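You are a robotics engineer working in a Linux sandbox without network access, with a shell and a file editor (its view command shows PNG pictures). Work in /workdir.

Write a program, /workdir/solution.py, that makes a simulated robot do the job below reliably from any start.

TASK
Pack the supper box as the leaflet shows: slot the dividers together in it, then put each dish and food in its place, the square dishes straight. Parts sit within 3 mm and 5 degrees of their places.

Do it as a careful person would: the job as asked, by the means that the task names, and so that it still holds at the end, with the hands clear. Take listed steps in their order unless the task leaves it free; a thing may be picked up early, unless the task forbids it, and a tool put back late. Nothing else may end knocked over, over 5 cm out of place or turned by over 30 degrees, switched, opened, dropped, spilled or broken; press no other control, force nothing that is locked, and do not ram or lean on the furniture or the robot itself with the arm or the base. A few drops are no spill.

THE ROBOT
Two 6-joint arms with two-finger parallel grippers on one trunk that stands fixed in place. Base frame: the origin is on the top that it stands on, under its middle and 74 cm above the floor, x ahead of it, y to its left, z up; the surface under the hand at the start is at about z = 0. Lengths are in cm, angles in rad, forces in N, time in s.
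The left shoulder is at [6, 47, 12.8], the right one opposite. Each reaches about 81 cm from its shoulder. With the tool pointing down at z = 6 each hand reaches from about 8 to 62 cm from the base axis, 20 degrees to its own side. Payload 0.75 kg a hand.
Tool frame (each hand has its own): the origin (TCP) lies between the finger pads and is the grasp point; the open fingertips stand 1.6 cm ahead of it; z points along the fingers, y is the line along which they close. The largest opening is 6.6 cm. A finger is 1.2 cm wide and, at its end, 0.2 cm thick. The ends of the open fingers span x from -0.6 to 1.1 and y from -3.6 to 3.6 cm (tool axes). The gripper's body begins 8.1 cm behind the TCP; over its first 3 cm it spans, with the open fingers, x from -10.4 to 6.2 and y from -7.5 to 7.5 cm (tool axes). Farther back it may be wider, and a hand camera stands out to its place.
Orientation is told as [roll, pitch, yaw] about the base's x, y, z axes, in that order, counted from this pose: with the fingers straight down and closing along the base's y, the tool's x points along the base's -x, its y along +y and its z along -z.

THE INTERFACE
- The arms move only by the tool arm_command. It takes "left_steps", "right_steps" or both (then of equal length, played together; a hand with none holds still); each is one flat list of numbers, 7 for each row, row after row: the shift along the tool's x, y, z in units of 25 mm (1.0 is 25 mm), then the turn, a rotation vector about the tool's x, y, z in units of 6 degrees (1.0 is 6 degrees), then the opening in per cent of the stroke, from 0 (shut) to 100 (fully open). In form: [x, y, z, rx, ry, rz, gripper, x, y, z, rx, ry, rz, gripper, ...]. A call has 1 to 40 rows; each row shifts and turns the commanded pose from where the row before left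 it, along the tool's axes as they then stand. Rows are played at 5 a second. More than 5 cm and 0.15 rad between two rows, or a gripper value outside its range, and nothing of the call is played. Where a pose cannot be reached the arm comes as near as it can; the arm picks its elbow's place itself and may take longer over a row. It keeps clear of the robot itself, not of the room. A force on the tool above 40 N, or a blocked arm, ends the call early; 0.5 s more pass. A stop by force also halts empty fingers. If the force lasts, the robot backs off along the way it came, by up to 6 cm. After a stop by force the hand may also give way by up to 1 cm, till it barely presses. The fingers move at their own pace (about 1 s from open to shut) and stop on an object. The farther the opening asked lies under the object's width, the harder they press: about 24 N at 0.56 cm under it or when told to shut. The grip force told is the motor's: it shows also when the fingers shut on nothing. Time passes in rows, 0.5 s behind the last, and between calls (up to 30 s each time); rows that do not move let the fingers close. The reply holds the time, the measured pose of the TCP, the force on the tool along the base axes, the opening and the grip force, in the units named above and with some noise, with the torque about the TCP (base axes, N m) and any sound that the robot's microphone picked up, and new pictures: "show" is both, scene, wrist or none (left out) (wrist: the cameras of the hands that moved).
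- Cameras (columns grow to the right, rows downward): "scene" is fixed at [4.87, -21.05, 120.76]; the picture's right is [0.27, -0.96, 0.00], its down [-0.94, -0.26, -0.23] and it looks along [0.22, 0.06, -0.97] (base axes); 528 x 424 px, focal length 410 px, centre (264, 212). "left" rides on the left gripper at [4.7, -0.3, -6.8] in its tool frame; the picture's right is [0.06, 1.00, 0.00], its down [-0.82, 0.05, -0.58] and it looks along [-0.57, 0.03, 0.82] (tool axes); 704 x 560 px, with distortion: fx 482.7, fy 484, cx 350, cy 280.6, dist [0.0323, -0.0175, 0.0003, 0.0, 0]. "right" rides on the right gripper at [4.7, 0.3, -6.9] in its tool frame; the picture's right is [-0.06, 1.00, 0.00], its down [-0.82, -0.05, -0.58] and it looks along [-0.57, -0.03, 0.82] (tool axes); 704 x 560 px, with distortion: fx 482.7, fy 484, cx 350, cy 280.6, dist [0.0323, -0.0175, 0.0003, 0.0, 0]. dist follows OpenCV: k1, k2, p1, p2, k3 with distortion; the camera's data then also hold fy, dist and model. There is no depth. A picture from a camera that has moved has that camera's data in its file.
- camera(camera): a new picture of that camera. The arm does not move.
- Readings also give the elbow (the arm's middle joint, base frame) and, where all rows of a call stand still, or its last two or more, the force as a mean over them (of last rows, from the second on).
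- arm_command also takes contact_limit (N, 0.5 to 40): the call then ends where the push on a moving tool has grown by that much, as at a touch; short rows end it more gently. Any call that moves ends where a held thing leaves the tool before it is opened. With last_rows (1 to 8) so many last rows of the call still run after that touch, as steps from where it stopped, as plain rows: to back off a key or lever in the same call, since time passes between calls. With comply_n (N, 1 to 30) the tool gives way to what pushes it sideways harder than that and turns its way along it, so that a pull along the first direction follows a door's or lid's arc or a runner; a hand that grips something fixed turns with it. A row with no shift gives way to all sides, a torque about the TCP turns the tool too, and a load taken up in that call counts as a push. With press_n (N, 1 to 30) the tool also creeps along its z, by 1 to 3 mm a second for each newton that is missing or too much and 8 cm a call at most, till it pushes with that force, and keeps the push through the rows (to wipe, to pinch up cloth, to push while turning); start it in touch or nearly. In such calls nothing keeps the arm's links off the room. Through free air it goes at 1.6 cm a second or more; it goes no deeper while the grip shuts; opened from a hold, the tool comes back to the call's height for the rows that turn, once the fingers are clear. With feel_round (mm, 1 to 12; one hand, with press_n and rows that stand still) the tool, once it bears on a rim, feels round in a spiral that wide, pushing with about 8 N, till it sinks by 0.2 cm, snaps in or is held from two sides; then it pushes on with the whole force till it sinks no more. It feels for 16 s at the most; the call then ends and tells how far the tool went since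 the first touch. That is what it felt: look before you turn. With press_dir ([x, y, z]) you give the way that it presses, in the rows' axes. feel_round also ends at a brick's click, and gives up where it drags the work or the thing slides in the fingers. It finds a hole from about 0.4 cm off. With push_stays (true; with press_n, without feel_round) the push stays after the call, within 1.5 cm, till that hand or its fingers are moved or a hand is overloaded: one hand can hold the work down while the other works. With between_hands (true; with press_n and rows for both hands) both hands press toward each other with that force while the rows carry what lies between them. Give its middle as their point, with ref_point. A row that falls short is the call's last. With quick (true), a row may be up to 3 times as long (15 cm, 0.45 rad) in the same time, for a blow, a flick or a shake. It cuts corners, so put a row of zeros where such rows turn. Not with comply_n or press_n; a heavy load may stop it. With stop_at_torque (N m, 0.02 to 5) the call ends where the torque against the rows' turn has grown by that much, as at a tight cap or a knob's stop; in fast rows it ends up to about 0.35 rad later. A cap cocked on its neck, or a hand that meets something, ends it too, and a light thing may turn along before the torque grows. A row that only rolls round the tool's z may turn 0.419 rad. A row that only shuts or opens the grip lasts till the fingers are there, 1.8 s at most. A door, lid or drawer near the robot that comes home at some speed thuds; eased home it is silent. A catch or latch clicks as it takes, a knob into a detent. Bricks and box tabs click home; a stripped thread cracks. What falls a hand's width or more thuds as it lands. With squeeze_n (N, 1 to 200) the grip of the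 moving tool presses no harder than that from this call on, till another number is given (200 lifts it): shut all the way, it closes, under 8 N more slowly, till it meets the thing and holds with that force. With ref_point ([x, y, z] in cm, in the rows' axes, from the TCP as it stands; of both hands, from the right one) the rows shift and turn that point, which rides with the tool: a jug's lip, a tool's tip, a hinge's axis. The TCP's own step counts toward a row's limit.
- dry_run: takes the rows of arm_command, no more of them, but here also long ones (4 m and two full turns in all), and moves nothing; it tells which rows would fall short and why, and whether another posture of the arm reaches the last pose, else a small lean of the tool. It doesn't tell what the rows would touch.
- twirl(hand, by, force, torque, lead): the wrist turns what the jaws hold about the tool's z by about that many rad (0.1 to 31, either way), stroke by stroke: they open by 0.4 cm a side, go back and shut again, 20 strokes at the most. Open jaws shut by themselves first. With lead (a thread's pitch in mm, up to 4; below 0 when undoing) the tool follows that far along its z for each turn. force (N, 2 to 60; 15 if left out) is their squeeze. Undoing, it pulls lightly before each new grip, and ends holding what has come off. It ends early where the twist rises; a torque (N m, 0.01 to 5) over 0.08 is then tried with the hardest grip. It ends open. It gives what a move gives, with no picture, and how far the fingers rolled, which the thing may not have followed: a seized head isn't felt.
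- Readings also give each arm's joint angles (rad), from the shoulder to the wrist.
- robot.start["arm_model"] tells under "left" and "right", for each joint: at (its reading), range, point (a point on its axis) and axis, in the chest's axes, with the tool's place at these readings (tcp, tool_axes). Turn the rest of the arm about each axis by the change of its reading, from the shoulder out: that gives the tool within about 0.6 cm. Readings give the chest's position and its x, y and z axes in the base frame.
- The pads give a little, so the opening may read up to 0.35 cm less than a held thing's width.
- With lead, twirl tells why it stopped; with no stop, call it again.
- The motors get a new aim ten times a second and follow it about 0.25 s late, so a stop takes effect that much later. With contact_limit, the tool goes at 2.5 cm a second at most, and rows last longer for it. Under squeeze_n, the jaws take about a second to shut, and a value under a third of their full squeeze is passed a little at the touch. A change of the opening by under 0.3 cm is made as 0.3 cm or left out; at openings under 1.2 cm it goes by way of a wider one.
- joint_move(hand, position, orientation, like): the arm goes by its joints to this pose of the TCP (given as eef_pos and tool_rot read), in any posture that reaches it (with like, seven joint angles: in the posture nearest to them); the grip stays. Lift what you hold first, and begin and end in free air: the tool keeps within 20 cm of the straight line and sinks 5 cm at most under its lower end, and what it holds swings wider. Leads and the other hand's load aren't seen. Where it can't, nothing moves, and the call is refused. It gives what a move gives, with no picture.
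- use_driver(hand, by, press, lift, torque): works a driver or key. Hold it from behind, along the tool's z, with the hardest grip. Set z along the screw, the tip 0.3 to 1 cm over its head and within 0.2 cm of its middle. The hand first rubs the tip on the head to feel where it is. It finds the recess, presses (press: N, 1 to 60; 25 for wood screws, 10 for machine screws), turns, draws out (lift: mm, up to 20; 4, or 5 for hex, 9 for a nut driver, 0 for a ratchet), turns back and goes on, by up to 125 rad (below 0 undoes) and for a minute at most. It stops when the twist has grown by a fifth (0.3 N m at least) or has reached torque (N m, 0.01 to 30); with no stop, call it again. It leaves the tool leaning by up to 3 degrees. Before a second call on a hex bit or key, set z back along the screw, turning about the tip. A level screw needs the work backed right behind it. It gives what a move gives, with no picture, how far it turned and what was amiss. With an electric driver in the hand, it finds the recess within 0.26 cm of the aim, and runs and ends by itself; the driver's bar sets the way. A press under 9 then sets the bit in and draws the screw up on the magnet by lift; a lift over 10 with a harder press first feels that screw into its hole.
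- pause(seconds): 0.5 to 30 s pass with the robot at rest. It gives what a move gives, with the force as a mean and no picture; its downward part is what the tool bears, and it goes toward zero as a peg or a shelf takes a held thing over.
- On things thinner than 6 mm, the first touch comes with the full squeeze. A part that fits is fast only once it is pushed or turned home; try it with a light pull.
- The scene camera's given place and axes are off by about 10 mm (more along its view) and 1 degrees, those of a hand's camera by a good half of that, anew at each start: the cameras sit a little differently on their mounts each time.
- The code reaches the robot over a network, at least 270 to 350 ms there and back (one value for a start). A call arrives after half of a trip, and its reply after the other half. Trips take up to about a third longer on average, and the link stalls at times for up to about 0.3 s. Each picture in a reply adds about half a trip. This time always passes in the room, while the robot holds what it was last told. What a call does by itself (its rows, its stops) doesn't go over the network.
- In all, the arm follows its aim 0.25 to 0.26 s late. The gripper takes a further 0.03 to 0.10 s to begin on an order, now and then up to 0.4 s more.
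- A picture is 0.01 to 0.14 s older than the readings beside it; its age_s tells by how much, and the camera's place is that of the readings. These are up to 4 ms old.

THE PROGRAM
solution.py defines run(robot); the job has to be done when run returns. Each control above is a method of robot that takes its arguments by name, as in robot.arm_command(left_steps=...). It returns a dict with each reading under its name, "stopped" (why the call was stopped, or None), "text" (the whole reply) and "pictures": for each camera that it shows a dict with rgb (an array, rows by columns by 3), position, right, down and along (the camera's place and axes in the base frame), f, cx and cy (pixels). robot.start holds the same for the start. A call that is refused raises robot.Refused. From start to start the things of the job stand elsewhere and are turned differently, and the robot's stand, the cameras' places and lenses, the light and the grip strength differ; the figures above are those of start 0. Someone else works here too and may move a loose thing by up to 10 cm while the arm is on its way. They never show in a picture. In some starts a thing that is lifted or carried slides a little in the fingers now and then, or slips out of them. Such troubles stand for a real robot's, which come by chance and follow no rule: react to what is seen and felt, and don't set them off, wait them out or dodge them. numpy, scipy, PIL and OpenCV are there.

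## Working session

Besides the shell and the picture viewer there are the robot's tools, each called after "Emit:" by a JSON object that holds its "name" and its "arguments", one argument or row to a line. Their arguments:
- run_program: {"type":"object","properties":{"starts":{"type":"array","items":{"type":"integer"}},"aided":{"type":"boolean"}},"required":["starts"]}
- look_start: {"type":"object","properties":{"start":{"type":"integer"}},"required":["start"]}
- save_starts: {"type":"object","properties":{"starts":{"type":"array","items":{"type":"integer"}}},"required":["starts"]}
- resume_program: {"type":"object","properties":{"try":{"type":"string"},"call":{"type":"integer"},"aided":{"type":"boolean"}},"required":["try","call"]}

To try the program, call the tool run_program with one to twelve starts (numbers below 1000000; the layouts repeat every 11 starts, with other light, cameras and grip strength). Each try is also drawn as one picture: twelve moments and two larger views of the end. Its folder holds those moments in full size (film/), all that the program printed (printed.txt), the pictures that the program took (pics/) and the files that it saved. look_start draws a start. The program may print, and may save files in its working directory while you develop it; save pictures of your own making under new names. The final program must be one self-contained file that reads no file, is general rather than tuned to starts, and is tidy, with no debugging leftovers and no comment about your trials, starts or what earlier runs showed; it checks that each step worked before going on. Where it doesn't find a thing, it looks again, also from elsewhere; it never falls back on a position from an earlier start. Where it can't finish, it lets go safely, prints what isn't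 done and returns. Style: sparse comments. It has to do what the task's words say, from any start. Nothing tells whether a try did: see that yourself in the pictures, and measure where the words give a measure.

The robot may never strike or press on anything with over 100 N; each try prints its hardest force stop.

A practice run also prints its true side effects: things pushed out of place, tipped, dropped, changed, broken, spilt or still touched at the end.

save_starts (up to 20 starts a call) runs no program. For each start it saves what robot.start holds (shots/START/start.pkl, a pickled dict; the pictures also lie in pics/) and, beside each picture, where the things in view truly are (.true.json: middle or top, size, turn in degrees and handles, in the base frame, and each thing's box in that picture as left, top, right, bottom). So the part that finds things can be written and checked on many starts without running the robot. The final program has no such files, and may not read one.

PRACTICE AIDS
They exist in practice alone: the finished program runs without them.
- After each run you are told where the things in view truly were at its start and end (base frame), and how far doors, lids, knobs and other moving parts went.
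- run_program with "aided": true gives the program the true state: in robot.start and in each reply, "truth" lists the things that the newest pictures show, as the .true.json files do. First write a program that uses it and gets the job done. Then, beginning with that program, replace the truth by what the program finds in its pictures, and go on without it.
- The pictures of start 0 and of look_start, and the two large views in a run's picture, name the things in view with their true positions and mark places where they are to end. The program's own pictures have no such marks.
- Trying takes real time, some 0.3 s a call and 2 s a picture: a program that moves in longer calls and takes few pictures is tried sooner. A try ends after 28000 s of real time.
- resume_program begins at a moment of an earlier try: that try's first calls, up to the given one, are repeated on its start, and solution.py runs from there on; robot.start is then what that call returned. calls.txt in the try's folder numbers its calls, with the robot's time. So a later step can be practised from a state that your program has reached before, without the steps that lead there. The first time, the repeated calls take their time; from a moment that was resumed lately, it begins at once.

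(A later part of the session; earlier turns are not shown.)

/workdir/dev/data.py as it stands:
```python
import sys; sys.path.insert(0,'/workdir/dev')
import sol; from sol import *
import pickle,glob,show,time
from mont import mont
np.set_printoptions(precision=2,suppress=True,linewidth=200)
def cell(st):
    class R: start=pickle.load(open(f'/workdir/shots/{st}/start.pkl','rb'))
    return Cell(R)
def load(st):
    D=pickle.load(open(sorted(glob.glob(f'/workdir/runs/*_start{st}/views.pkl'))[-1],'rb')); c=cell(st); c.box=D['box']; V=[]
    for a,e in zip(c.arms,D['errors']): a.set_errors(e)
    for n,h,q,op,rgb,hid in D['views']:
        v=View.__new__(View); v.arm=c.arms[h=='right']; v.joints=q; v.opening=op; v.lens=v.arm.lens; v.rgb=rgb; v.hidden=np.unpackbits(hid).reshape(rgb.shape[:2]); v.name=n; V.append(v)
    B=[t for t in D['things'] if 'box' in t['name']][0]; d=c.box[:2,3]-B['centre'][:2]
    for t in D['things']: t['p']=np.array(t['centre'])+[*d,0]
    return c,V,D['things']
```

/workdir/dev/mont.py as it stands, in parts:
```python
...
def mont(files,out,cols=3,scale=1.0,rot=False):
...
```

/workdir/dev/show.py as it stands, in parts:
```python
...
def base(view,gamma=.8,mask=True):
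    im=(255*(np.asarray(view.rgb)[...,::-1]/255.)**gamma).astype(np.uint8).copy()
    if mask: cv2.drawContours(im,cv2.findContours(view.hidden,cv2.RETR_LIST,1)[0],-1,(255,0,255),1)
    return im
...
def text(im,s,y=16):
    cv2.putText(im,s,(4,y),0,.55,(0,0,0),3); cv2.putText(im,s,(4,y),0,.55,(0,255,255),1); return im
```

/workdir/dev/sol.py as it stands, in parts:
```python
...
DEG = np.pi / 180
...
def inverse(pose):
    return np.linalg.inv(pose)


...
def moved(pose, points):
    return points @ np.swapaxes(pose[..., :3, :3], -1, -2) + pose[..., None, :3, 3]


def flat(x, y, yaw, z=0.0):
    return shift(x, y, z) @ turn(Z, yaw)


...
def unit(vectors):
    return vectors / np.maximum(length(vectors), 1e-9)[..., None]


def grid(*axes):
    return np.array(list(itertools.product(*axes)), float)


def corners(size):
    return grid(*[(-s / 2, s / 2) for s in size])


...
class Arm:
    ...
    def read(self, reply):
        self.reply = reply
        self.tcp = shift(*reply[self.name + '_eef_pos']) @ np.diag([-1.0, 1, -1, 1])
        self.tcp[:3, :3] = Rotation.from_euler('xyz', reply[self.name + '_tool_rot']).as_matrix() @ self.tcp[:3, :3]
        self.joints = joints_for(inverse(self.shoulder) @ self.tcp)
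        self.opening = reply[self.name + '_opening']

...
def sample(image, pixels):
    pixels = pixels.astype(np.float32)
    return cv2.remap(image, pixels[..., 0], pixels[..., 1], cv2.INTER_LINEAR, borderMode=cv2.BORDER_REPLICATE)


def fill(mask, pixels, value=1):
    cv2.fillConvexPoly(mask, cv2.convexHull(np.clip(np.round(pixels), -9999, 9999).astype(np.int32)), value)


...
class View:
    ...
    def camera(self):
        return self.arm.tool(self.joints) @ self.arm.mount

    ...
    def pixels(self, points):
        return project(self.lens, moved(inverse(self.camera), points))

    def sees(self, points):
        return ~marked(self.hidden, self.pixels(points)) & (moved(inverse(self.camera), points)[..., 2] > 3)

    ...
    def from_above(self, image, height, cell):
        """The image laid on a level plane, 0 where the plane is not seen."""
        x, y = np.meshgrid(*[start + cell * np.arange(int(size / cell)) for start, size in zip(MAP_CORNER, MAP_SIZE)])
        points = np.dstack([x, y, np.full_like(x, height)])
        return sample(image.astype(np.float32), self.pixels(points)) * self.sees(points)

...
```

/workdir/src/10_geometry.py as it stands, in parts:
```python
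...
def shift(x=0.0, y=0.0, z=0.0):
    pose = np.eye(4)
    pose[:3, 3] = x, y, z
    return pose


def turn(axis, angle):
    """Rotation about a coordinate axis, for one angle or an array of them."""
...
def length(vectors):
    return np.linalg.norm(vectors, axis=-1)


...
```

```bash
cd /workdir && cat dev/mont.py dev/crop.py dev/plot.py; cat > /tmp/a.py <<'E'
exec(open('/workdir/dev/data.py').read())
c,V,T=load(0)
for t in T: print({k:(v if k!='p' else None) for k,v in t.items()})
print([v.name for v in V])
E
python3 /tmp/a.py
```

```text
import sys,cv2,numpy as np,os
def mont(files,out,cols=3,scale=1.0,rot=False):
    ims=[]
    for f in files:
        im=cv2.imread(f) if isinstance(f,str) else f
        if rot: im=im[::-1,::-1].copy()
        if scale!=1: im=cv2.resize(im,None,fx=scale,fy=scale,interpolation=cv2.INTER_AREA if scale<1 else cv2.INTER_CUBIC)
        if isinstance(f,str): cv2.putText(im,os.path.basename(f)[:-4],(4,16),0,.5,(0,255,0),1)
        ims.append(im)
    H=max(i.shape[0] for i in ims);W=max(i.shape[1] for i in ims)
    rows=(len(ims)+cols-1)//cols
    o=np.zeros((rows*H,cols*W,3),np.uint8)
    for k,im in enumerate(ims): o[k//cols*H:k//cols*H+im.shape[0],k%cols*W:k%cols*W+im.shape[1]]=im
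    cv2.imwrite(out,o)
if __name__=='__main__':
    mont(sys.argv[4:],sys.argv[1],int(sys.argv[2]),float(sys.argv[3].rstrip('r')),sys.argv[3].endswith('r'))
import sys,cv2,numpy as np
sys.path.insert(0,'/workdir/dev')
from mont import mont
# usage: crop.py out cols scale gamma file:x0,y0,x1,y1 ...
ims=[]
for a in sys.argv[5:]:
    f,b=a.split(':'); x0,y0,x1,y1=map(int,b.split(','))
    im=cv2.imread(f)[y0:y1,x0:x1]
    im=(255*(im/255.)**float(sys.argv[4])).astype(np.uint8)
    ims.append(im)
mont(ims,sys.argv[1],int(sys.argv[2]),float(sys.argv[3]))
import numpy as np,cv2
COL=[(200,0,0),(0,0,220),(0,150,0),(0,140,255),(200,0,200),(120,120,0),(0,0,0)]
def plot(series,title='',W=560,H=260,x=None):
    im=np.full((H,W,3),255,np.uint8)
    lo=min(np.nanmin(s) for s in series); hi=max(np.nanmax(s) for s in series); r=hi-lo+1e-9; lo-=.05*r; hi+=.05*r
    st=10**np.floor(np.log10(r/2)); st*=1 if r/st<8 else 2 if r/st<16 else 5
    for v in np.arange(np.ceil(lo/st)*st,hi,st):
        y=int(H-1-(v-lo)/(hi-lo)*(H-1)); cv2.line(im,(0,y),(W,y),(220,220,220),1); cv2.putText(im,'%.3g'%round(v,6),(2,y-2),0,.35,(0,0,0),1)
    for s,c in zip(series,COL):
        xs=np.linspace(30,W-5,len(s)) if x is None else 30+(x-x.min())/(np.ptp(x))*(W-35)
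        P=np.c_[xs,H-1-(np.array(s)-lo)/(hi-lo)*(H-1)].astype(np.int32)
        cv2.polylines(im,[P],False,c,1,cv2.LINE_AA)
        for p in P: cv2.circle(im,tuple(map(int,p)),1,c,-1)
    cv2.putText(im,title,(40,14),0,.45,(0,0,0),1); cv2.rectangle(im,(0,0),(W-1,H-1),(0,0,0))
    return im
{'name': 'lacquer supper box', 'centre': [37.7, -15.2, 2.2], 'size': [28.2, 19.2, 4.4], 'yaw': -67.0, 'tilt': 0, 'foot_top_z': [0.0, 4.4], 'p': None}
{'name': 'long divider', 'centre': [43.3, 18.2, 2.4], 'size': [26.8, 0.6, 3.6], 'yaw': -99.0, 'tilt': 0, 'foot_top_z': [0.6, 4.2], 'p': None}
{'name': 'short divider', 'centre': [34.5, 19.6, 2.4], 'size': [17.8, 0.6, 3.6], 'yaw': -99.0, 'tilt': 0, 'foot_top_z': [0.6, 4.2], 'p': None}
{'name': 'short divider', 'centre': [38.9, 18.9, 2.4], 'size': [17.8, 0.6, 3.6], 'yaw': -99.0, 'tilt': 0, 'foot_top_z': [0.6, 4.2], 'p': None}
{'name': 'little blue bowl', 'centre': [11.2, 3.5, 1.3], 'size': [5.4, 5.4, 2.5], 'yaw': -157.0, 'tilt': 0, 'foot_top_z': [0.0, 2.5], 'p': None}
{'name': 'square white dish', 'centre': [3.3, 16.6, 0.9], 'size': [5.7, 5.7, 1.8], 'yaw': 41.0, 'tilt': 0, 'foot_top_z': [0.0, 1.8], 'p': None}
{'name': 'square green dish', 'centre': [17.5, 17.6, 0.9], 'size': [5.7, 5.7, 1.8], 'yaw': -172.0, 'tilt': 0, 'foot_top_z': [0.0, 1.8], 'p': None}
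{'name': 'simmered radish round', 'centre': [49.9, -35.9, 1.6], 'size': [3.5, 3.5, 3.1], 'yaw': -104.0, 'tilt': 0, 'foot_top_z': [0.0, 3.1], 'p': None}
{'name': 'grilled salmon piece', 'centre': [47.9, -42.1, 1.2], 'size': [4.0, 2.6, 2.3], 'yaw': 10.0, 'tilt': 0, 'foot_top_z': [0.0, 2.3], 'p': None}
{'name': 'rolled omelette slice', 'centre': [29.3, -63.6, 1.2], 'size': [3.8, 2.8, 2.4], 'yaw': 1.0, 'tilt': 0, 'foot_top_z': [0.0, 2.4], 'p': None}
{'name': 'moulded rice cake', 'centre': [20.5, -58.0, 1.9], 'size': [5.2, 5.2, 3.8], 'yaw': 84.0, 'tilt': 0, 'foot_top_z': [0.0, 3.8], 'p': None}
{'name': 'lidded soy pot', 'centre': [35.1, -45.0, 3.7], 'size': [3.8, 3.8, 4.9], 'yaw': 158.0, 'tilt': 0, 'foot_top_z': [1.2, 6.1], 'p': None}
{'name': 'pink bean sweet', 'centre': [42.5, -61.2, 1.6], 'size': [4.8, 4.8, 3.1], 'yaw': -164.0, 'tilt': 0, 'foot_top_z': [0.0, 3.1], 'p': None}
{'name': 'pickled plums jar', 'centre': [68.9, 44.0, 4.3], 'size': [7.0, 7.0, 8.5], 'yaw': -78.0, 'tilt': 0, 'foot_top_z': [0.0, 8.5], 'p': None}
{'name': 'divider rack', 'centre': [38.9, 18.9, 0.8], 'size': [15.0, 12.2, 1.6], 'yaw': -99.0, 'tilt': 0, 'foot_top_z': [0.0, 1.6], 'p': None}
{'name': 'rice seasoning jar', 'centre': [67.7, 35.0, 4.8], 'size': [4.8, 4.8, 9.5], 'yaw': -96.0, 'tilt': 0, 'foot_top_z': [0.0, 9.5], 'p': None}
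{'name': 'food board', 'centre': [32.4, -46.0, 0.6], 'size': [25.0, 17.0, 1.2], 'yaw': -90.0, 'tilt': 0, 'foot_top_z': [0.0, 1.2], 'p': None}
{'name': 'leaflet', 'centre': [65.6, -13.1, 13.3], 'size': [42.0, 19.3, 26.5], 'yaw': -90.0, 'tilt': 0, 'foot_top_z': [0.0, 26.5], 'p': None}
{'name': 'rice vinegar bottle', 'centre': [68.9, -65.0, 10.0], 'size': [6.2, 6.2, 20.0], 'yaw': -99.0, 'tilt': 0, 'foot_top_z': [0.0, 20.0], 'p': None}
{'name': 'pickled shallots jar', 'centre': [67.7, -75.0, 4.5], 'size': [6.6, 6.6, 9.0], 'yaw': -86.0, 'tilt': 0, 'foot_top_z': [0.0, 9.0], 'p': None}
['cal', 'cal', 'cal', 'cal', 'cal', 'cal', 'cal', 'cal', 'cal', 'cal', 'cal', 'cal', 'cal', 'cal', 'cal', 'cal', 'cal', 'cal', 'cal', 'cal', 'cal', 'cal', 'cal', 'cal', 'cal', 'cal', 'rolled omelette slice', 'rolled omelette slice', 'pink bean sweet', 'pink bean sweet', 'moulded rice cake', 'moulded rice cake', 'lidded soy pot', 'lidded soy pot', 'grilled salmon piece', 'grilled salmon piece', 'simmered radish round', 'simmered radish round', 'little blue bowl', 'little blue bowl', 'square white dish', 'square white dish', 'square green dish', 'square green dish', 'divider rack', 'divider rack']
```

View /workdir/start0/pics/000_scene.png

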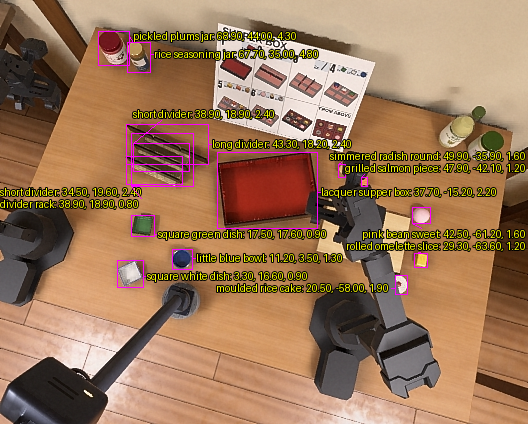

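```bash
cd /workdir && cat > /tmp/a.py <<'E'
exec(open('/workdir/dev/data.py').read())
import collections
names=["little blue bowl","square white dish","square green dish","simmered radish round","grilled salmon piece","rolled omelette slice","moulded rice cake","lidded soy pot","pink bean sweet"]
rows=collections.defaultdict(list)
for st in (0,1,2,3,5):
    c,V,T=load(st)
    for n in names:
        t=[t for t in T if t['name']==n][0]
        vs=[v for v in V if v.name==n]
        for k in range(2):
            if k<len(vs):
                v=vs[k]; u=v.pixels(t['p'][None])[0]; r=int(4.0*483/length(v.camera[:3,3]-t['p']))
                up=v.pixels(t['p'][None]+[0,0,1])[0]-u; a=np.degrees(np.arctan2(up[0],-up[1]))
                M=cv2.getRotationMatrix2D(tuple(u),a,75/r); M[:,2]+=75-u
                im=cv2.warpAffine(v.rgb[...,::-1],M,(150,150),flags=cv2.INTER_CUBIC)
            else: im=np.zeros((150,150,3),np.uint8)
            rows[n].append(im)
mont(sum([rows[n] for n in names],[]),'/workdir/w/a.png',10)
E
python3 /tmp/a.py
```

```text
(no output)
```

View /workdir/w/a.png

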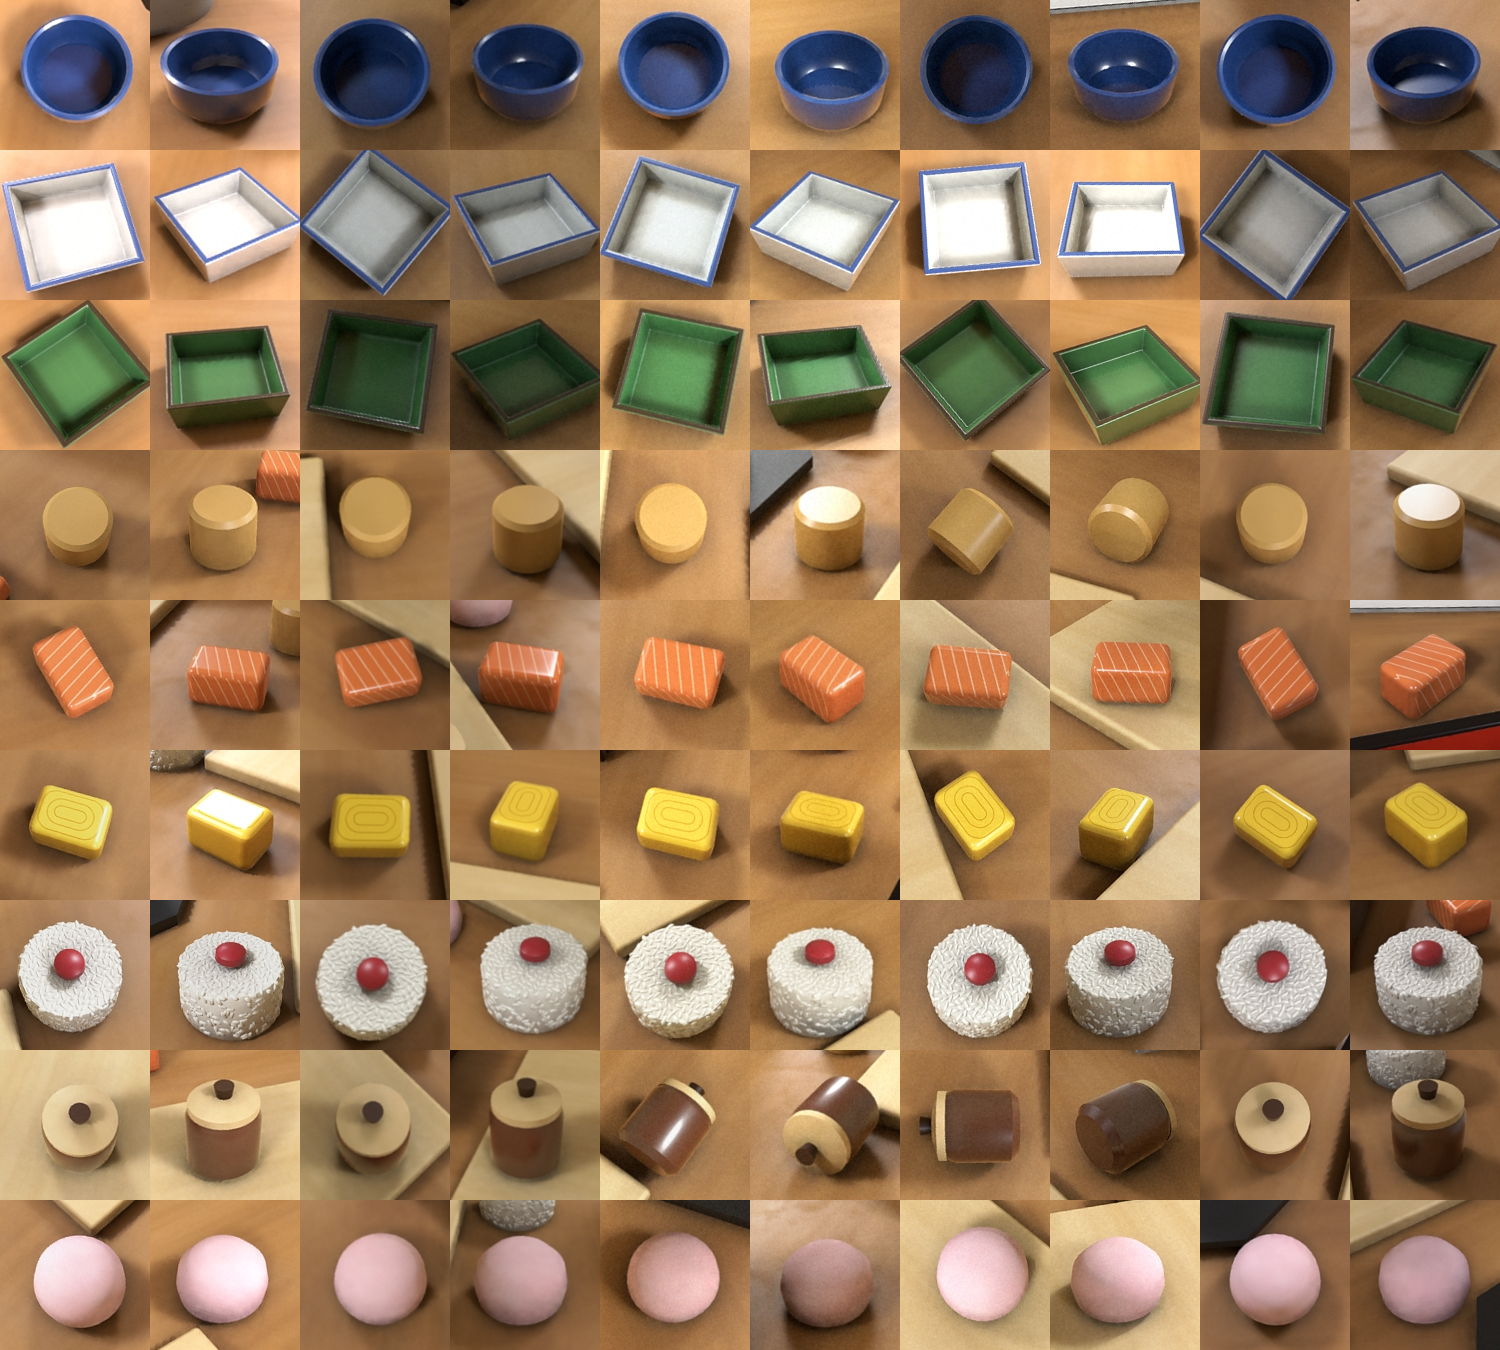

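```bash
cd /workdir && cat > dev/shapes0.py <<'E'
from sol import *
def lathe(*profile,n=40):
    a=np.arange(n)*2*np.pi/n
    return np.vstack([np.c_[r*np.cos(a),r*np.sin(a),np.full(n,z)] for r,z in profile])
def square(*profile): return np.vstack([grid((-r,r),(-r,r),[z]) for r,z in profile])
def pillow(size,r):
    ball=unit(grid(*[(-1,-.41,0,.41,1)]*3)); return np.unique(np.round(ball*r+np.sign(ball+1e-9)*(np.array(size)/2-r),3),axis=0)+[0,0,size[2]/2]
SH={"little blue bowl":[lathe((2.0,0),(2.5,.6),(2.7,2.5))],
"square white dish":[square((2.5,0),(2.85,1.8))],"square green dish":[square((2.5,0),(2.85,1.8))],
"simmered radish round":[lathe((1.45,0),(1.75,.3),(1.75,2.8),(1.45,3.1))],
"grilled salmon piece":[pillow((4,2.6,2.3),.4)],"rolled omelette slice":[pillow((3.8,2.8,2.4),.45)],
"moulded rice cake":[lathe((2.2,0),(2.5,.4),(2.5,2.6),(2.2,3)),lathe((.4,3.05),(.7,3.4),(.4,3.75))],
"lidded soy pot":[lathe((1.6,0),(1.9,.35),(1.9,3.2),(1.7,3.7)),lathe((1.7,3.7),(1.7,4.1)),lathe((.4,4.1),(.5,4.9))],
"pink bean sweet":[lathe((1.8,0),(2.3,.45),(2.4,1.1),(2.2,1.9),(1.6,2.6),(.8,3),(0,3.1))]}
E
cat > /tmp/a.py <<'E'
exec(open('/workdir/dev/data.py').read())
from shapes0 import *
import collections
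def feat(rgb):
    l=np.log(cv2.GaussianBlur(rgb.astype(np.float32),(0,0),1.2)+6); return np.dstack([l[...,0]-l[...,1],l[...,2]-l[...,1],l[...,1]])
S=collections.defaultdict(list); rng=np.random.default_rng(0)
for st in range(11):
    c,V,T=load(st); ref={}
    for a in c.arms:
        f=[]
        for v in V:
            if v.arm is a and v.name=='cal':
                P=grid(np.arange(5,55,2),np.arange(-55,50,2),[0]); P=P[v.sees(P)]; u=v.pixels(P).astype(int); f.append(feat(v.rgb)[u[:,1],u[:,0]])
        f=np.vstack(f); ref[a]=np.median(f,0); print(st,a.name,ref[a],end=' | ')
    print()
    for v in V:
        F=feat(v.rgb)-ref[v.arm]; used=v.hidden.copy()
        for t in T:
            if t['name'] in SH:
                pose=flat(*t['p'][:2],t['yaw']*DEG,t['foot_top_z'][0]); parts=SH[t['name']]
                if not v.sees(t['p'][None])[0]: continue
                ms=[]
                for P in parts:
                    m=np.zeros_like(v.hidden); fill(m,v.pixels(moved(pose,P))); ms.append(m)
                used|=cv2.dilate(ms[0],np.ones((25,25)))
                if t['tilt'] or v.name!=t['name']: continue
                for k,m in enumerate(ms):
                    m=m.copy()
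                    for o in ms[k+1:]: m[o>0]=0
                    m=cv2.erode(m&(1-v.hidden),np.ones((9,9))); f=F[m>0]
                    if len(f)>20: S[t['name']+str(k)].append(f[rng.choice(len(f),200)])
            elif 'board' in t['name']: B=t
            else:
                P=moved(flat(*t['p'][:2],t['yaw']*DEG,t['p'][2]),corners(np.array(t['size'])+1))
                if (moved(inverse(v.camera),P)[:,2]>1).all(): fill(used,v.pixels(P))
        m=np.zeros_like(used); P=moved(flat(*B['p'][:2],B['yaw']*DEG,1.2),corners([23,15,0]))
        if (moved(inverse(v.camera),P)[:,2]>1).all():
            fill(m,v.pixels(P)); f=F[(m>0)&(used==0)]
            if len(f)>2000: S['board'].append(f[rng.choice(len(f),200)])
            used|=cv2.dilate(m,np.ones((45,45)))
        P=grid(np.arange(12,55,1),np.arange(-38,38,1),[0]); P=P[v.sees(P)]; u=v.pixels(P).astype(int); u=u[used[u[:,1],u[:,0]]==0]
        if len(u)>100: u=u[rng.choice(len(u),60)]; S['table'].append(F[u[:,1],u[:,0]])
pickle.dump(dict(S),open('/workdir/w/col.pkl','wb'))
im=np.full((900,1400,3),255,np.uint8)
for i,(n,f) in enumerate(S.items()):
    f=np.vstack(f); print(n,len(f),np.median(f,0),(np.percentile(f,90,0)-np.percentile(f,10,0))/2.56)
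    col=cv2.cvtColor(np.uint8([[[i*41%180,255,220-70*(i%2)]]]),cv2.COLOR_HSV2BGR)[0,0].tolist()
    f=f[rng.choice(len(f),2500)]
    for p in f: cv2.circle(im,(int(800+p[0]*600),int(640-p[1]*420)),1,col,-1)
    p=np.median(f,0); cv2.putText(im,n,(10,20+18*i),0,.55,col,2)
cv2.imwrite('/workdir/w/a.png',im)
E
python3 /tmp/a.py
```

```text
0 left [ 0.34 -0.39  4.97] | 0 right [ 0.31 -0.38  4.67] | 
1 left [ 0.28 -0.4   4.62] | 1 right [ 0.31 -0.42  4.65] | 
2 left [ 0.29 -0.42  4.93] | 2 right [ 0.31 -0.45  4.8 ] | 
3 left [ 0.31 -0.42  4.99] | 3 right [ 0.31 -0.42  4.71] | 
4 left [ 0.31 -0.38  4.74] | 4 right [ 0.3  -0.37  4.61] | 
5 left [ 0.31 -0.39  4.61] | 5 right [ 0.31 -0.39  4.65] | 
6 left [ 0.31 -0.39  4.64] | 6 right [ 0.37 -0.42  4.55] | 
7 left [ 0.23 -0.3   5.  ] | 7 right [ 0.3  -0.37  4.82] | 
8 left [ 0.32 -0.47  4.53] | 8 right [ 0.24 -0.4   4.51] | 
9 left [ 0.34 -0.51  4.97] | 9 right [ 0.32 -0.49  4.83] | 
10 left [ 0.24 -0.34  4.95] | 10 right [ 0.28 -0.35  4.75] | 
table 26940 [-0.   -0.03  0.11] [0.04 0.08 0.2 ]
board 63800 [-0.18  0.11  0.57] [0.03 0.04 0.09]
rolled omelette slice0 4000 [-0.13 -0.68  0.58] [0.1  0.15 0.36]
pink bean sweet0 4400 [-0.1   0.41  0.5 ] [0.07 0.05 0.26]
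moulded rice cake0 4000 [-0.29  0.36  0.64] [0.03 0.03 0.19]
moulded rice cake1 4000 [ 0.58  0.46 -0.46] [0.21 0.02 0.3 ]
lidded soy pot0 3600 [ 0.1  -0.06 -0.48] [0.08 0.08 0.3 ]
lidded soy pot1 3600 [-0.16  0.09  0.48] [0.03 0.04 0.18]
lidded soy pot2 3600 [-0.02  0.13 -0.53] [0.07 0.13 0.4 ]
grilled salmon piece0 4400 [ 0.25 -0.11  0.1 ] [0.09 0.09 0.25]
simmered radish round0 4000 [-0.07 -0.11  0.35] [0.07 0.15 0.32]
little blue bowl0 4000 [-0.59  0.92 -0.85] [0.27 0.18 0.42]
square white dish0 4000 [-0.29  0.37  0.38] [0.05 0.07 0.26]
square green dish0 4000 [-0.65 -0.06 -0.27] [0.2  0.13 0.35]
```

View /workdir/w/a.png

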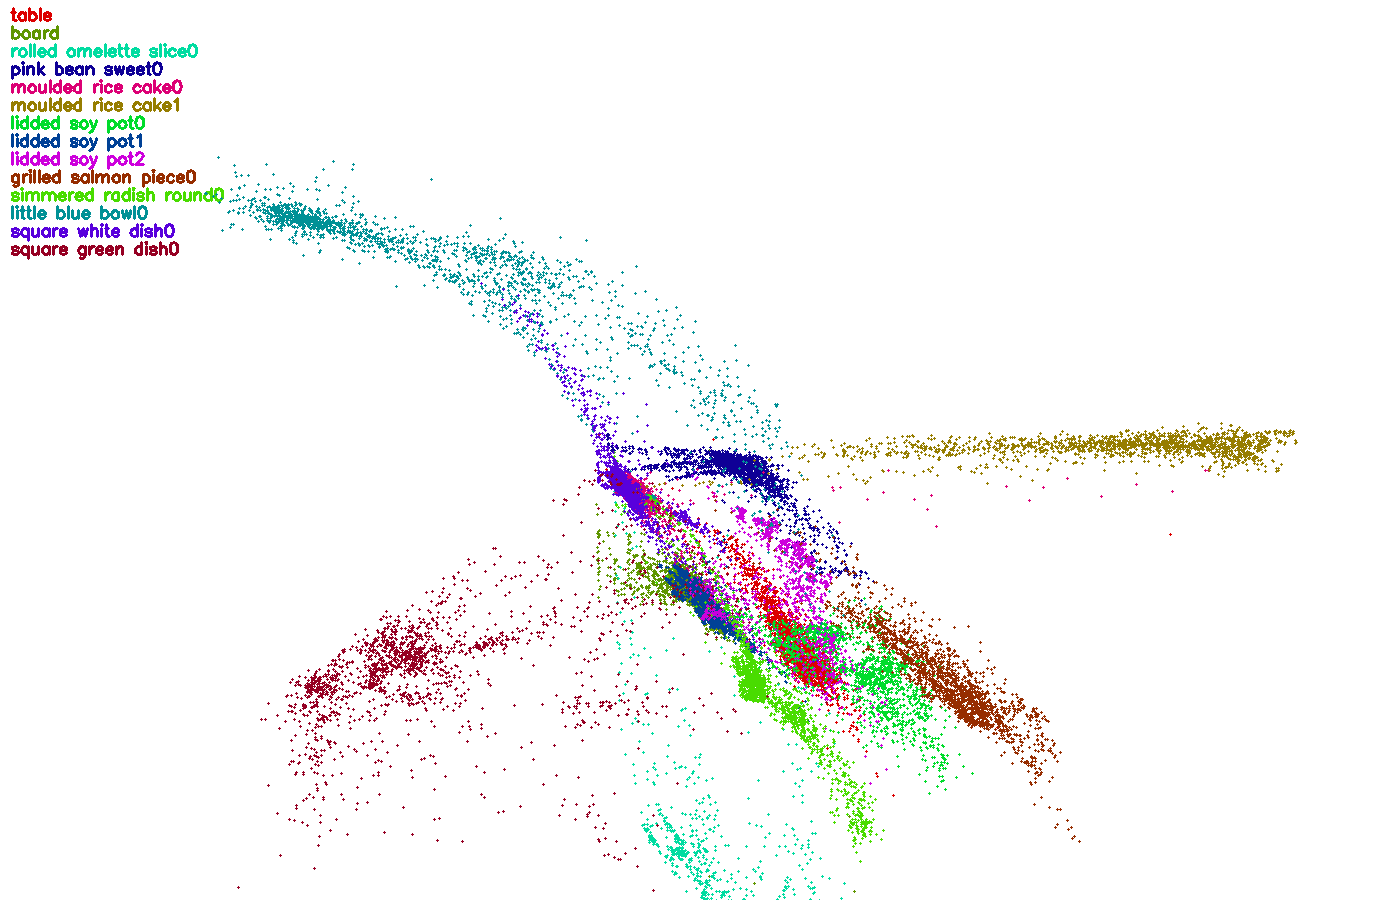

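```bash
cd /workdir && cat > /tmp/a.py <<'E'
exec(open('/workdir/dev/data.py').read())
ims=[]
for st in (0,2,7):
    c,V,T=load(st)
    ims+=[v.rgb[...,::-1] for v in V if v.name=='divider rack']
mont(ims,'/workdir/w/a.png',3,.8)
ims=[]
for st in range(11):
    c,V,T=load(st); L=[t for t in T if t['name']=='leaflet'][0]
    P=moved(flat(*L['p'][:2],L['yaw']*DEG),grid(np.linspace(-20,20,5),[0],np.linspace(2,24,4)))
    v=max(V,key=lambda v:v.sees(P).mean()); print(st,v.sees(P).mean(),L['centre'],L['yaw'],L['size'])
    ims.append(v.rgb[...,::-1])
mont(ims,'/workdir/w/b.png',4,.6)
E
python3 /tmp/a.py
```

```text
0 1.0 [65.6, -13.1, 13.3] -90.0 [42.0, 19.3, 26.5]
1 0.7 [67.0, 5.3, 13.3] -91.0 [42.0, 19.3, 26.5]
2 0.75 [65.2, -13.3, 13.3] -93.0 [42.0, 19.3, 26.5]
3 0.95 [69.0, -4.5, 13.3] -95.0 [42.0, 19.3, 26.5]
4 0.85 [60.7, -11.7, 13.3] -86.0 [42.0, 19.3, 26.5]
5 0.75 [63.4, -20.8, 13.3] -95.0 [42.0, 19.3, 26.5]
6 0.95 [70.2, -14.3, 13.3] -89.0 [42.0, 19.3, 26.5]
7 0.7 [68.1, -11.1, 13.3] -89.0 [42.0, 19.3, 26.5]
8 0.9 [66.0, 7.0, 13.3] -90.0 [42.0, 19.3, 26.5]
9 0.8 [68.2, 0.2, 13.3] -94.0 [42.0, 19.3, 26.5]
10 0.8 [67.9, -17.6, 13.3] -87.0 [42.0, 19.3, 26.5]
```

View /workdir/w/a.png

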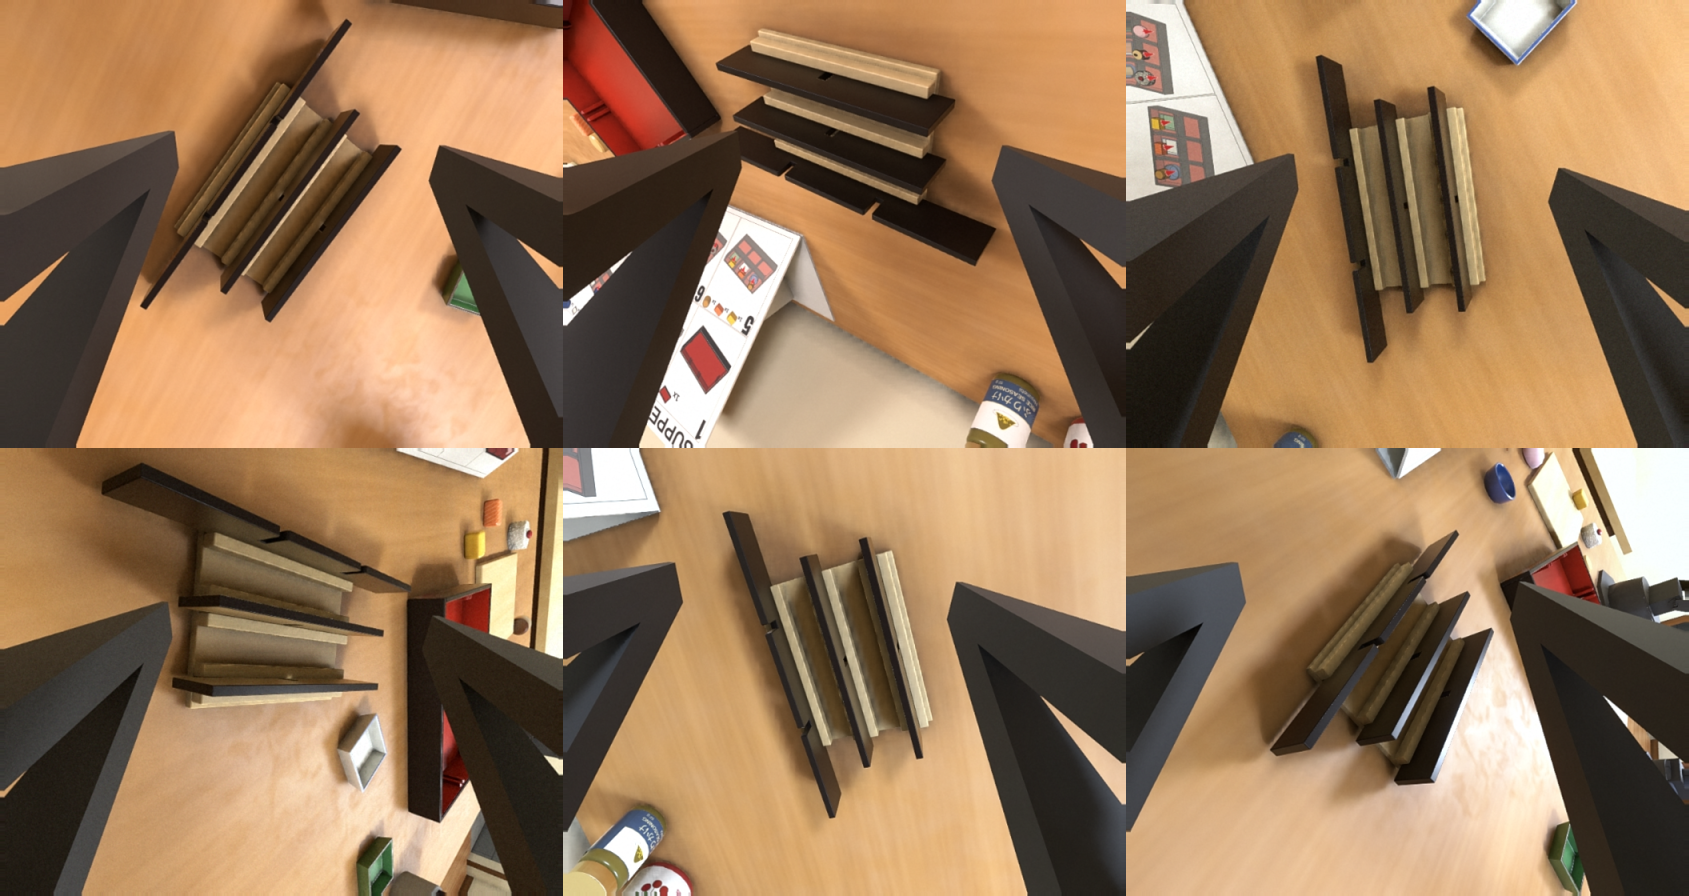

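View /workdir/w/b.png

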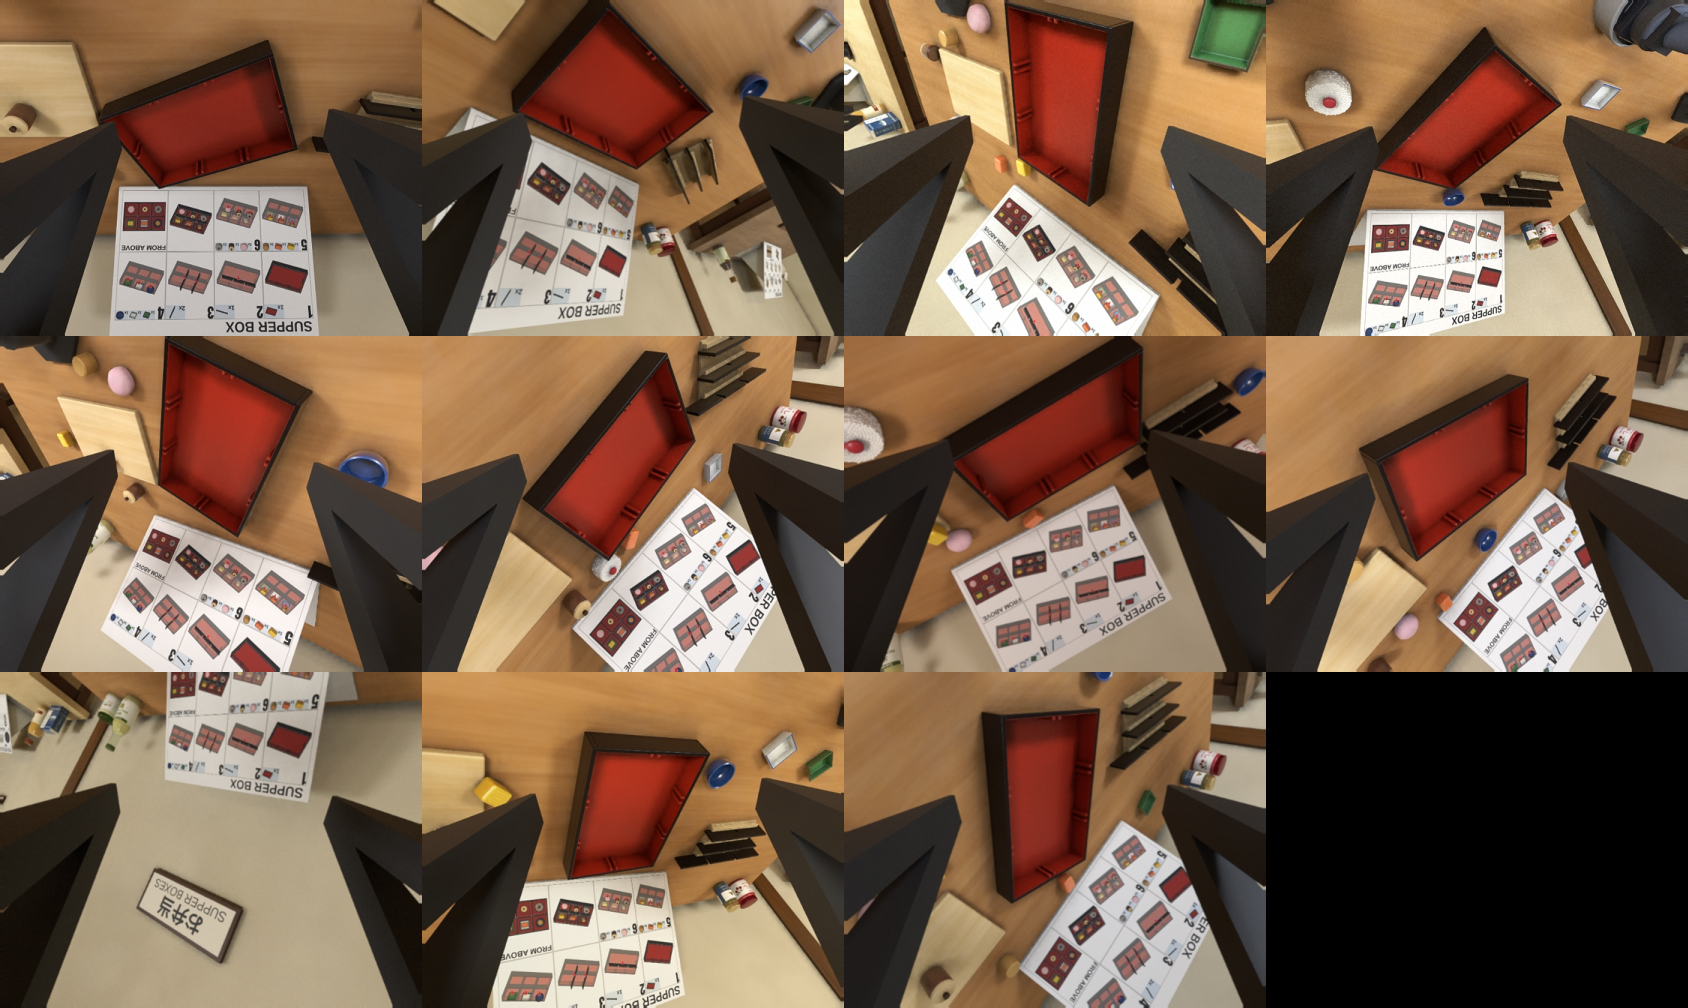

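```bash
cd /workdir && cat > /tmp/a.py <<'E'
exec(open('/workdir/dev/data.py').read())
ims=[]
for st in range(11):
    c,V,T=load(st); L=[t for t in T if t['name']=='leaflet'][0]
    F=flat(*L['p'][:2],L['yaw']*DEG)@shift(0,-9.6,0.2)@turn(X,62*DEG)
    u,w=np.meshgrid(np.arange(-23,23,.09),np.arange(32,-2,-.09)); P=moved(F,np.dstack([u,w,0*u]))
    Q=moved(F,grid(np.linspace(10,20,5),np.linspace(1,12,4),[0]))
    v=max(V,key=lambda v:v.sees(Q).mean()-length(v.camera[:3,3]-Q.mean(0))/200)
    im=sample(v.rgb,v.pixels(P))[...,::-1].copy(); cv2.rectangle(im,(int(2/.09),int(2.3/.09)),(int(44/.09),int(32/.09)),(0,255,0),1); ims.append(im)
c,V,T=load(8); ch=[v.from_above(np.where(v.rgb[...,0]>2.0*v.rgb[...,1]+10,1,-.6),4.4,.5) for v in V[:9]]; print([(k>0).sum() for k in ch]); k=np.argmax([(k>0).sum() for k in ch]); ims.append(cv2.resize(V[k].rgb[...,::-1],(470,376)))
mont(ims,'/workdir/w/b.png',3,1)
E
python3 /tmp/a.py
```

```text
[np.int64(80), np.int64(0), np.int64(0), np.int64(4), np.int64(23), np.int64(21), np.int64(1), np.int64(0), np.int64(0)]
```

View /workdir/w/b.png

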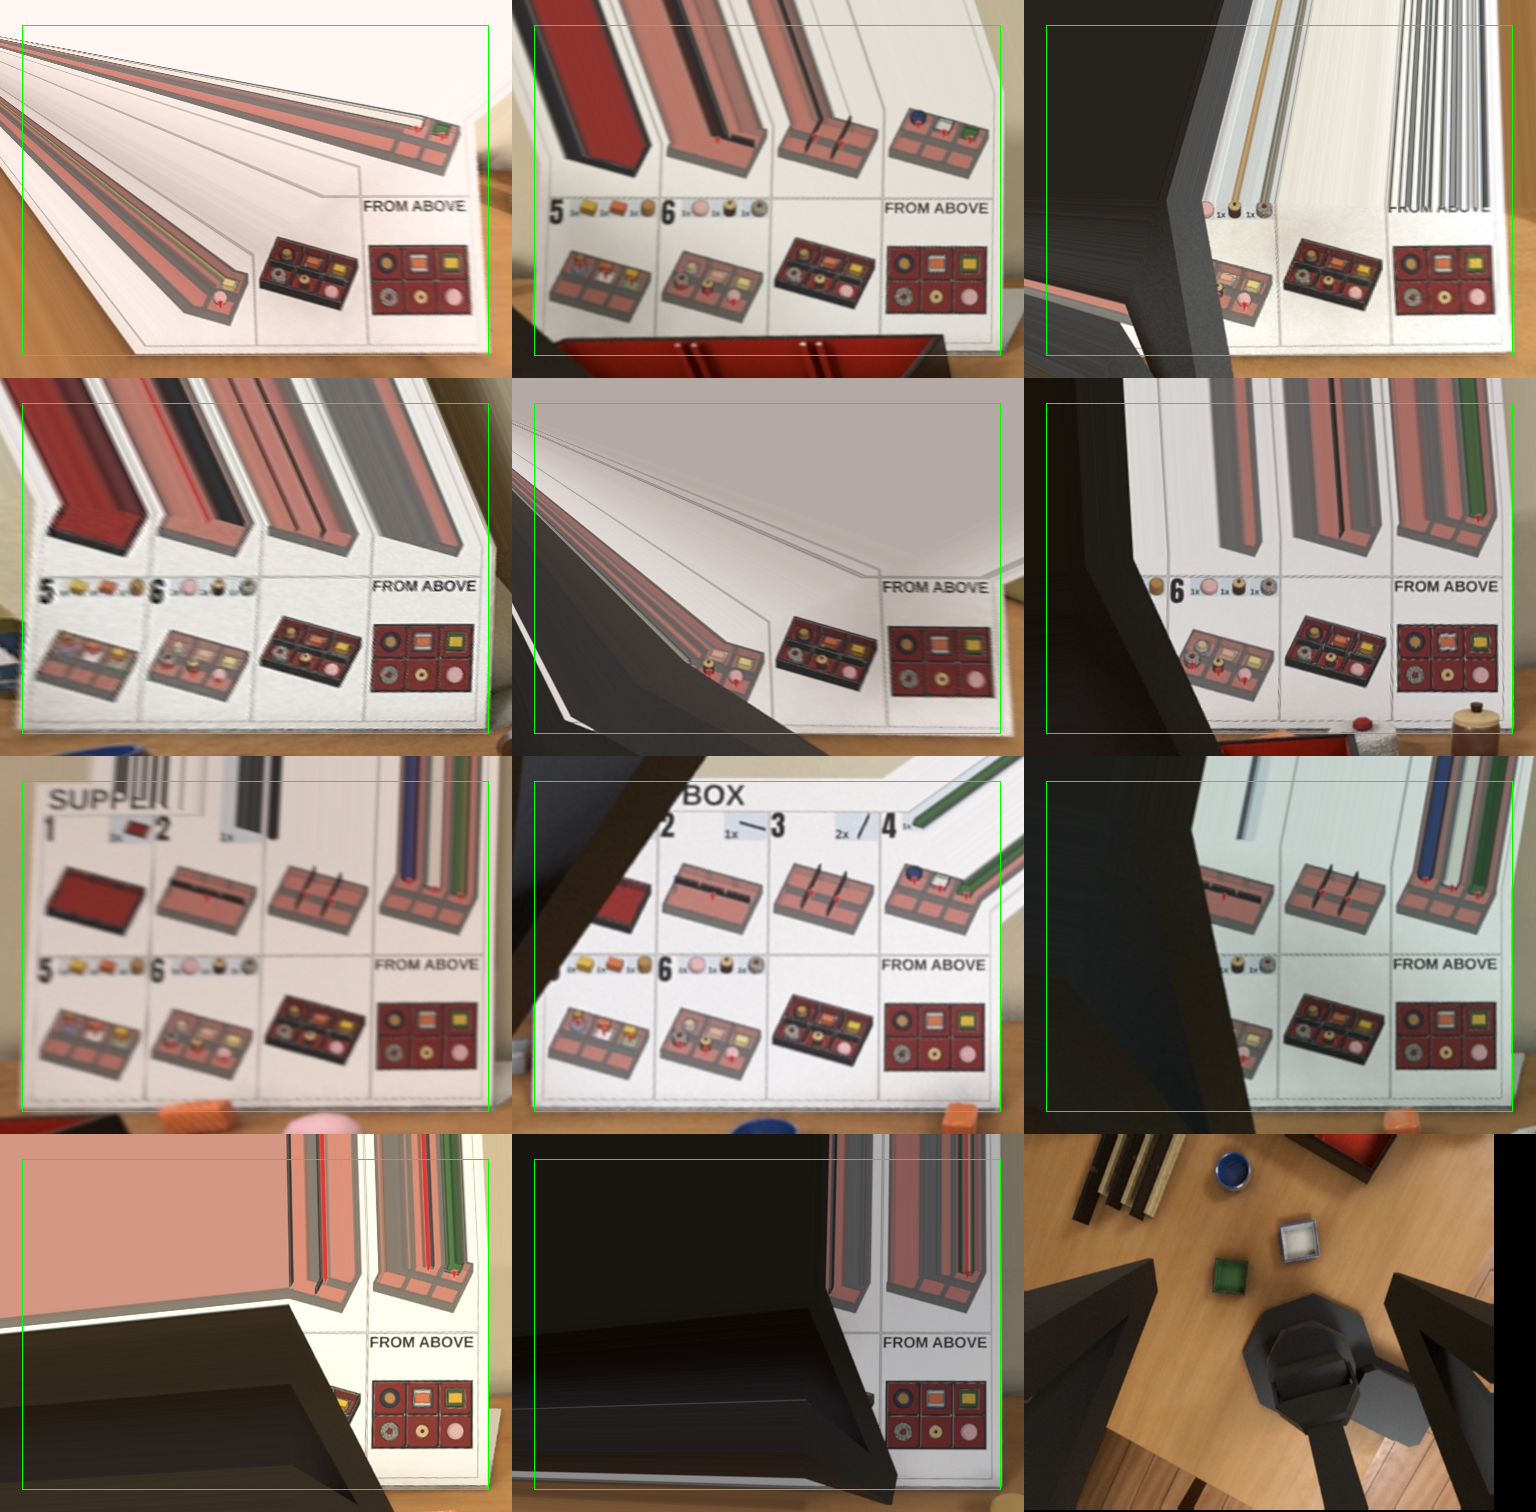

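```bash
cd /workdir && cat > /tmp/a.py <<'E'
exec(open('/workdir/dev/data.py').read())
c,V,T=load(8)
for a in c.arms: print(a.errors*np.r_[[57.3]*6,1,1,1,[57.3]*3,1,1,1,[57.3]*3])
print(c.box,[v.arm.name[0] for v in V if v.name=='cal'])
mont([show.text(show.base(v),v.arm.name) for v in V if v.name=='cal'],'/workdir/w/b.png',6,.36)
E
python3 /tmp/a.py; cat runs/013_start8/printed.txt
```

```text
[ 0.    0.    0.    0.    0.    0.    0.    0.    0.    0.    0.    0.   -0.16 -0.5   0.26 -0.31  0.13 -0.18]
[-0.   -0.17 -0.03  1.   -1.03  4.41  0.   -0.    0.02  0.03  0.16 -0.    0.25  0.17  0.93  0.36  0.45 -0.1 ]
[[-0.99 -0.11  0.   23.08]
 [ 0.11 -0.99  0.    7.32]
 [ 0.    0.    1.    0.  ]
 [ 0.    0.    0.    1.  ]] ['l', 'l', 'l', 'l', 'l', 'l', 'l', 'l', 'l', 'l', 'l', 'l', 'l', 'r', 'r', 'r', 'r', 'r', 'r', 'r', 'r', 'r', 'r', 'r', 'r', 'r']
box [23.08  7.32] 173.7 10 56 0.4
```

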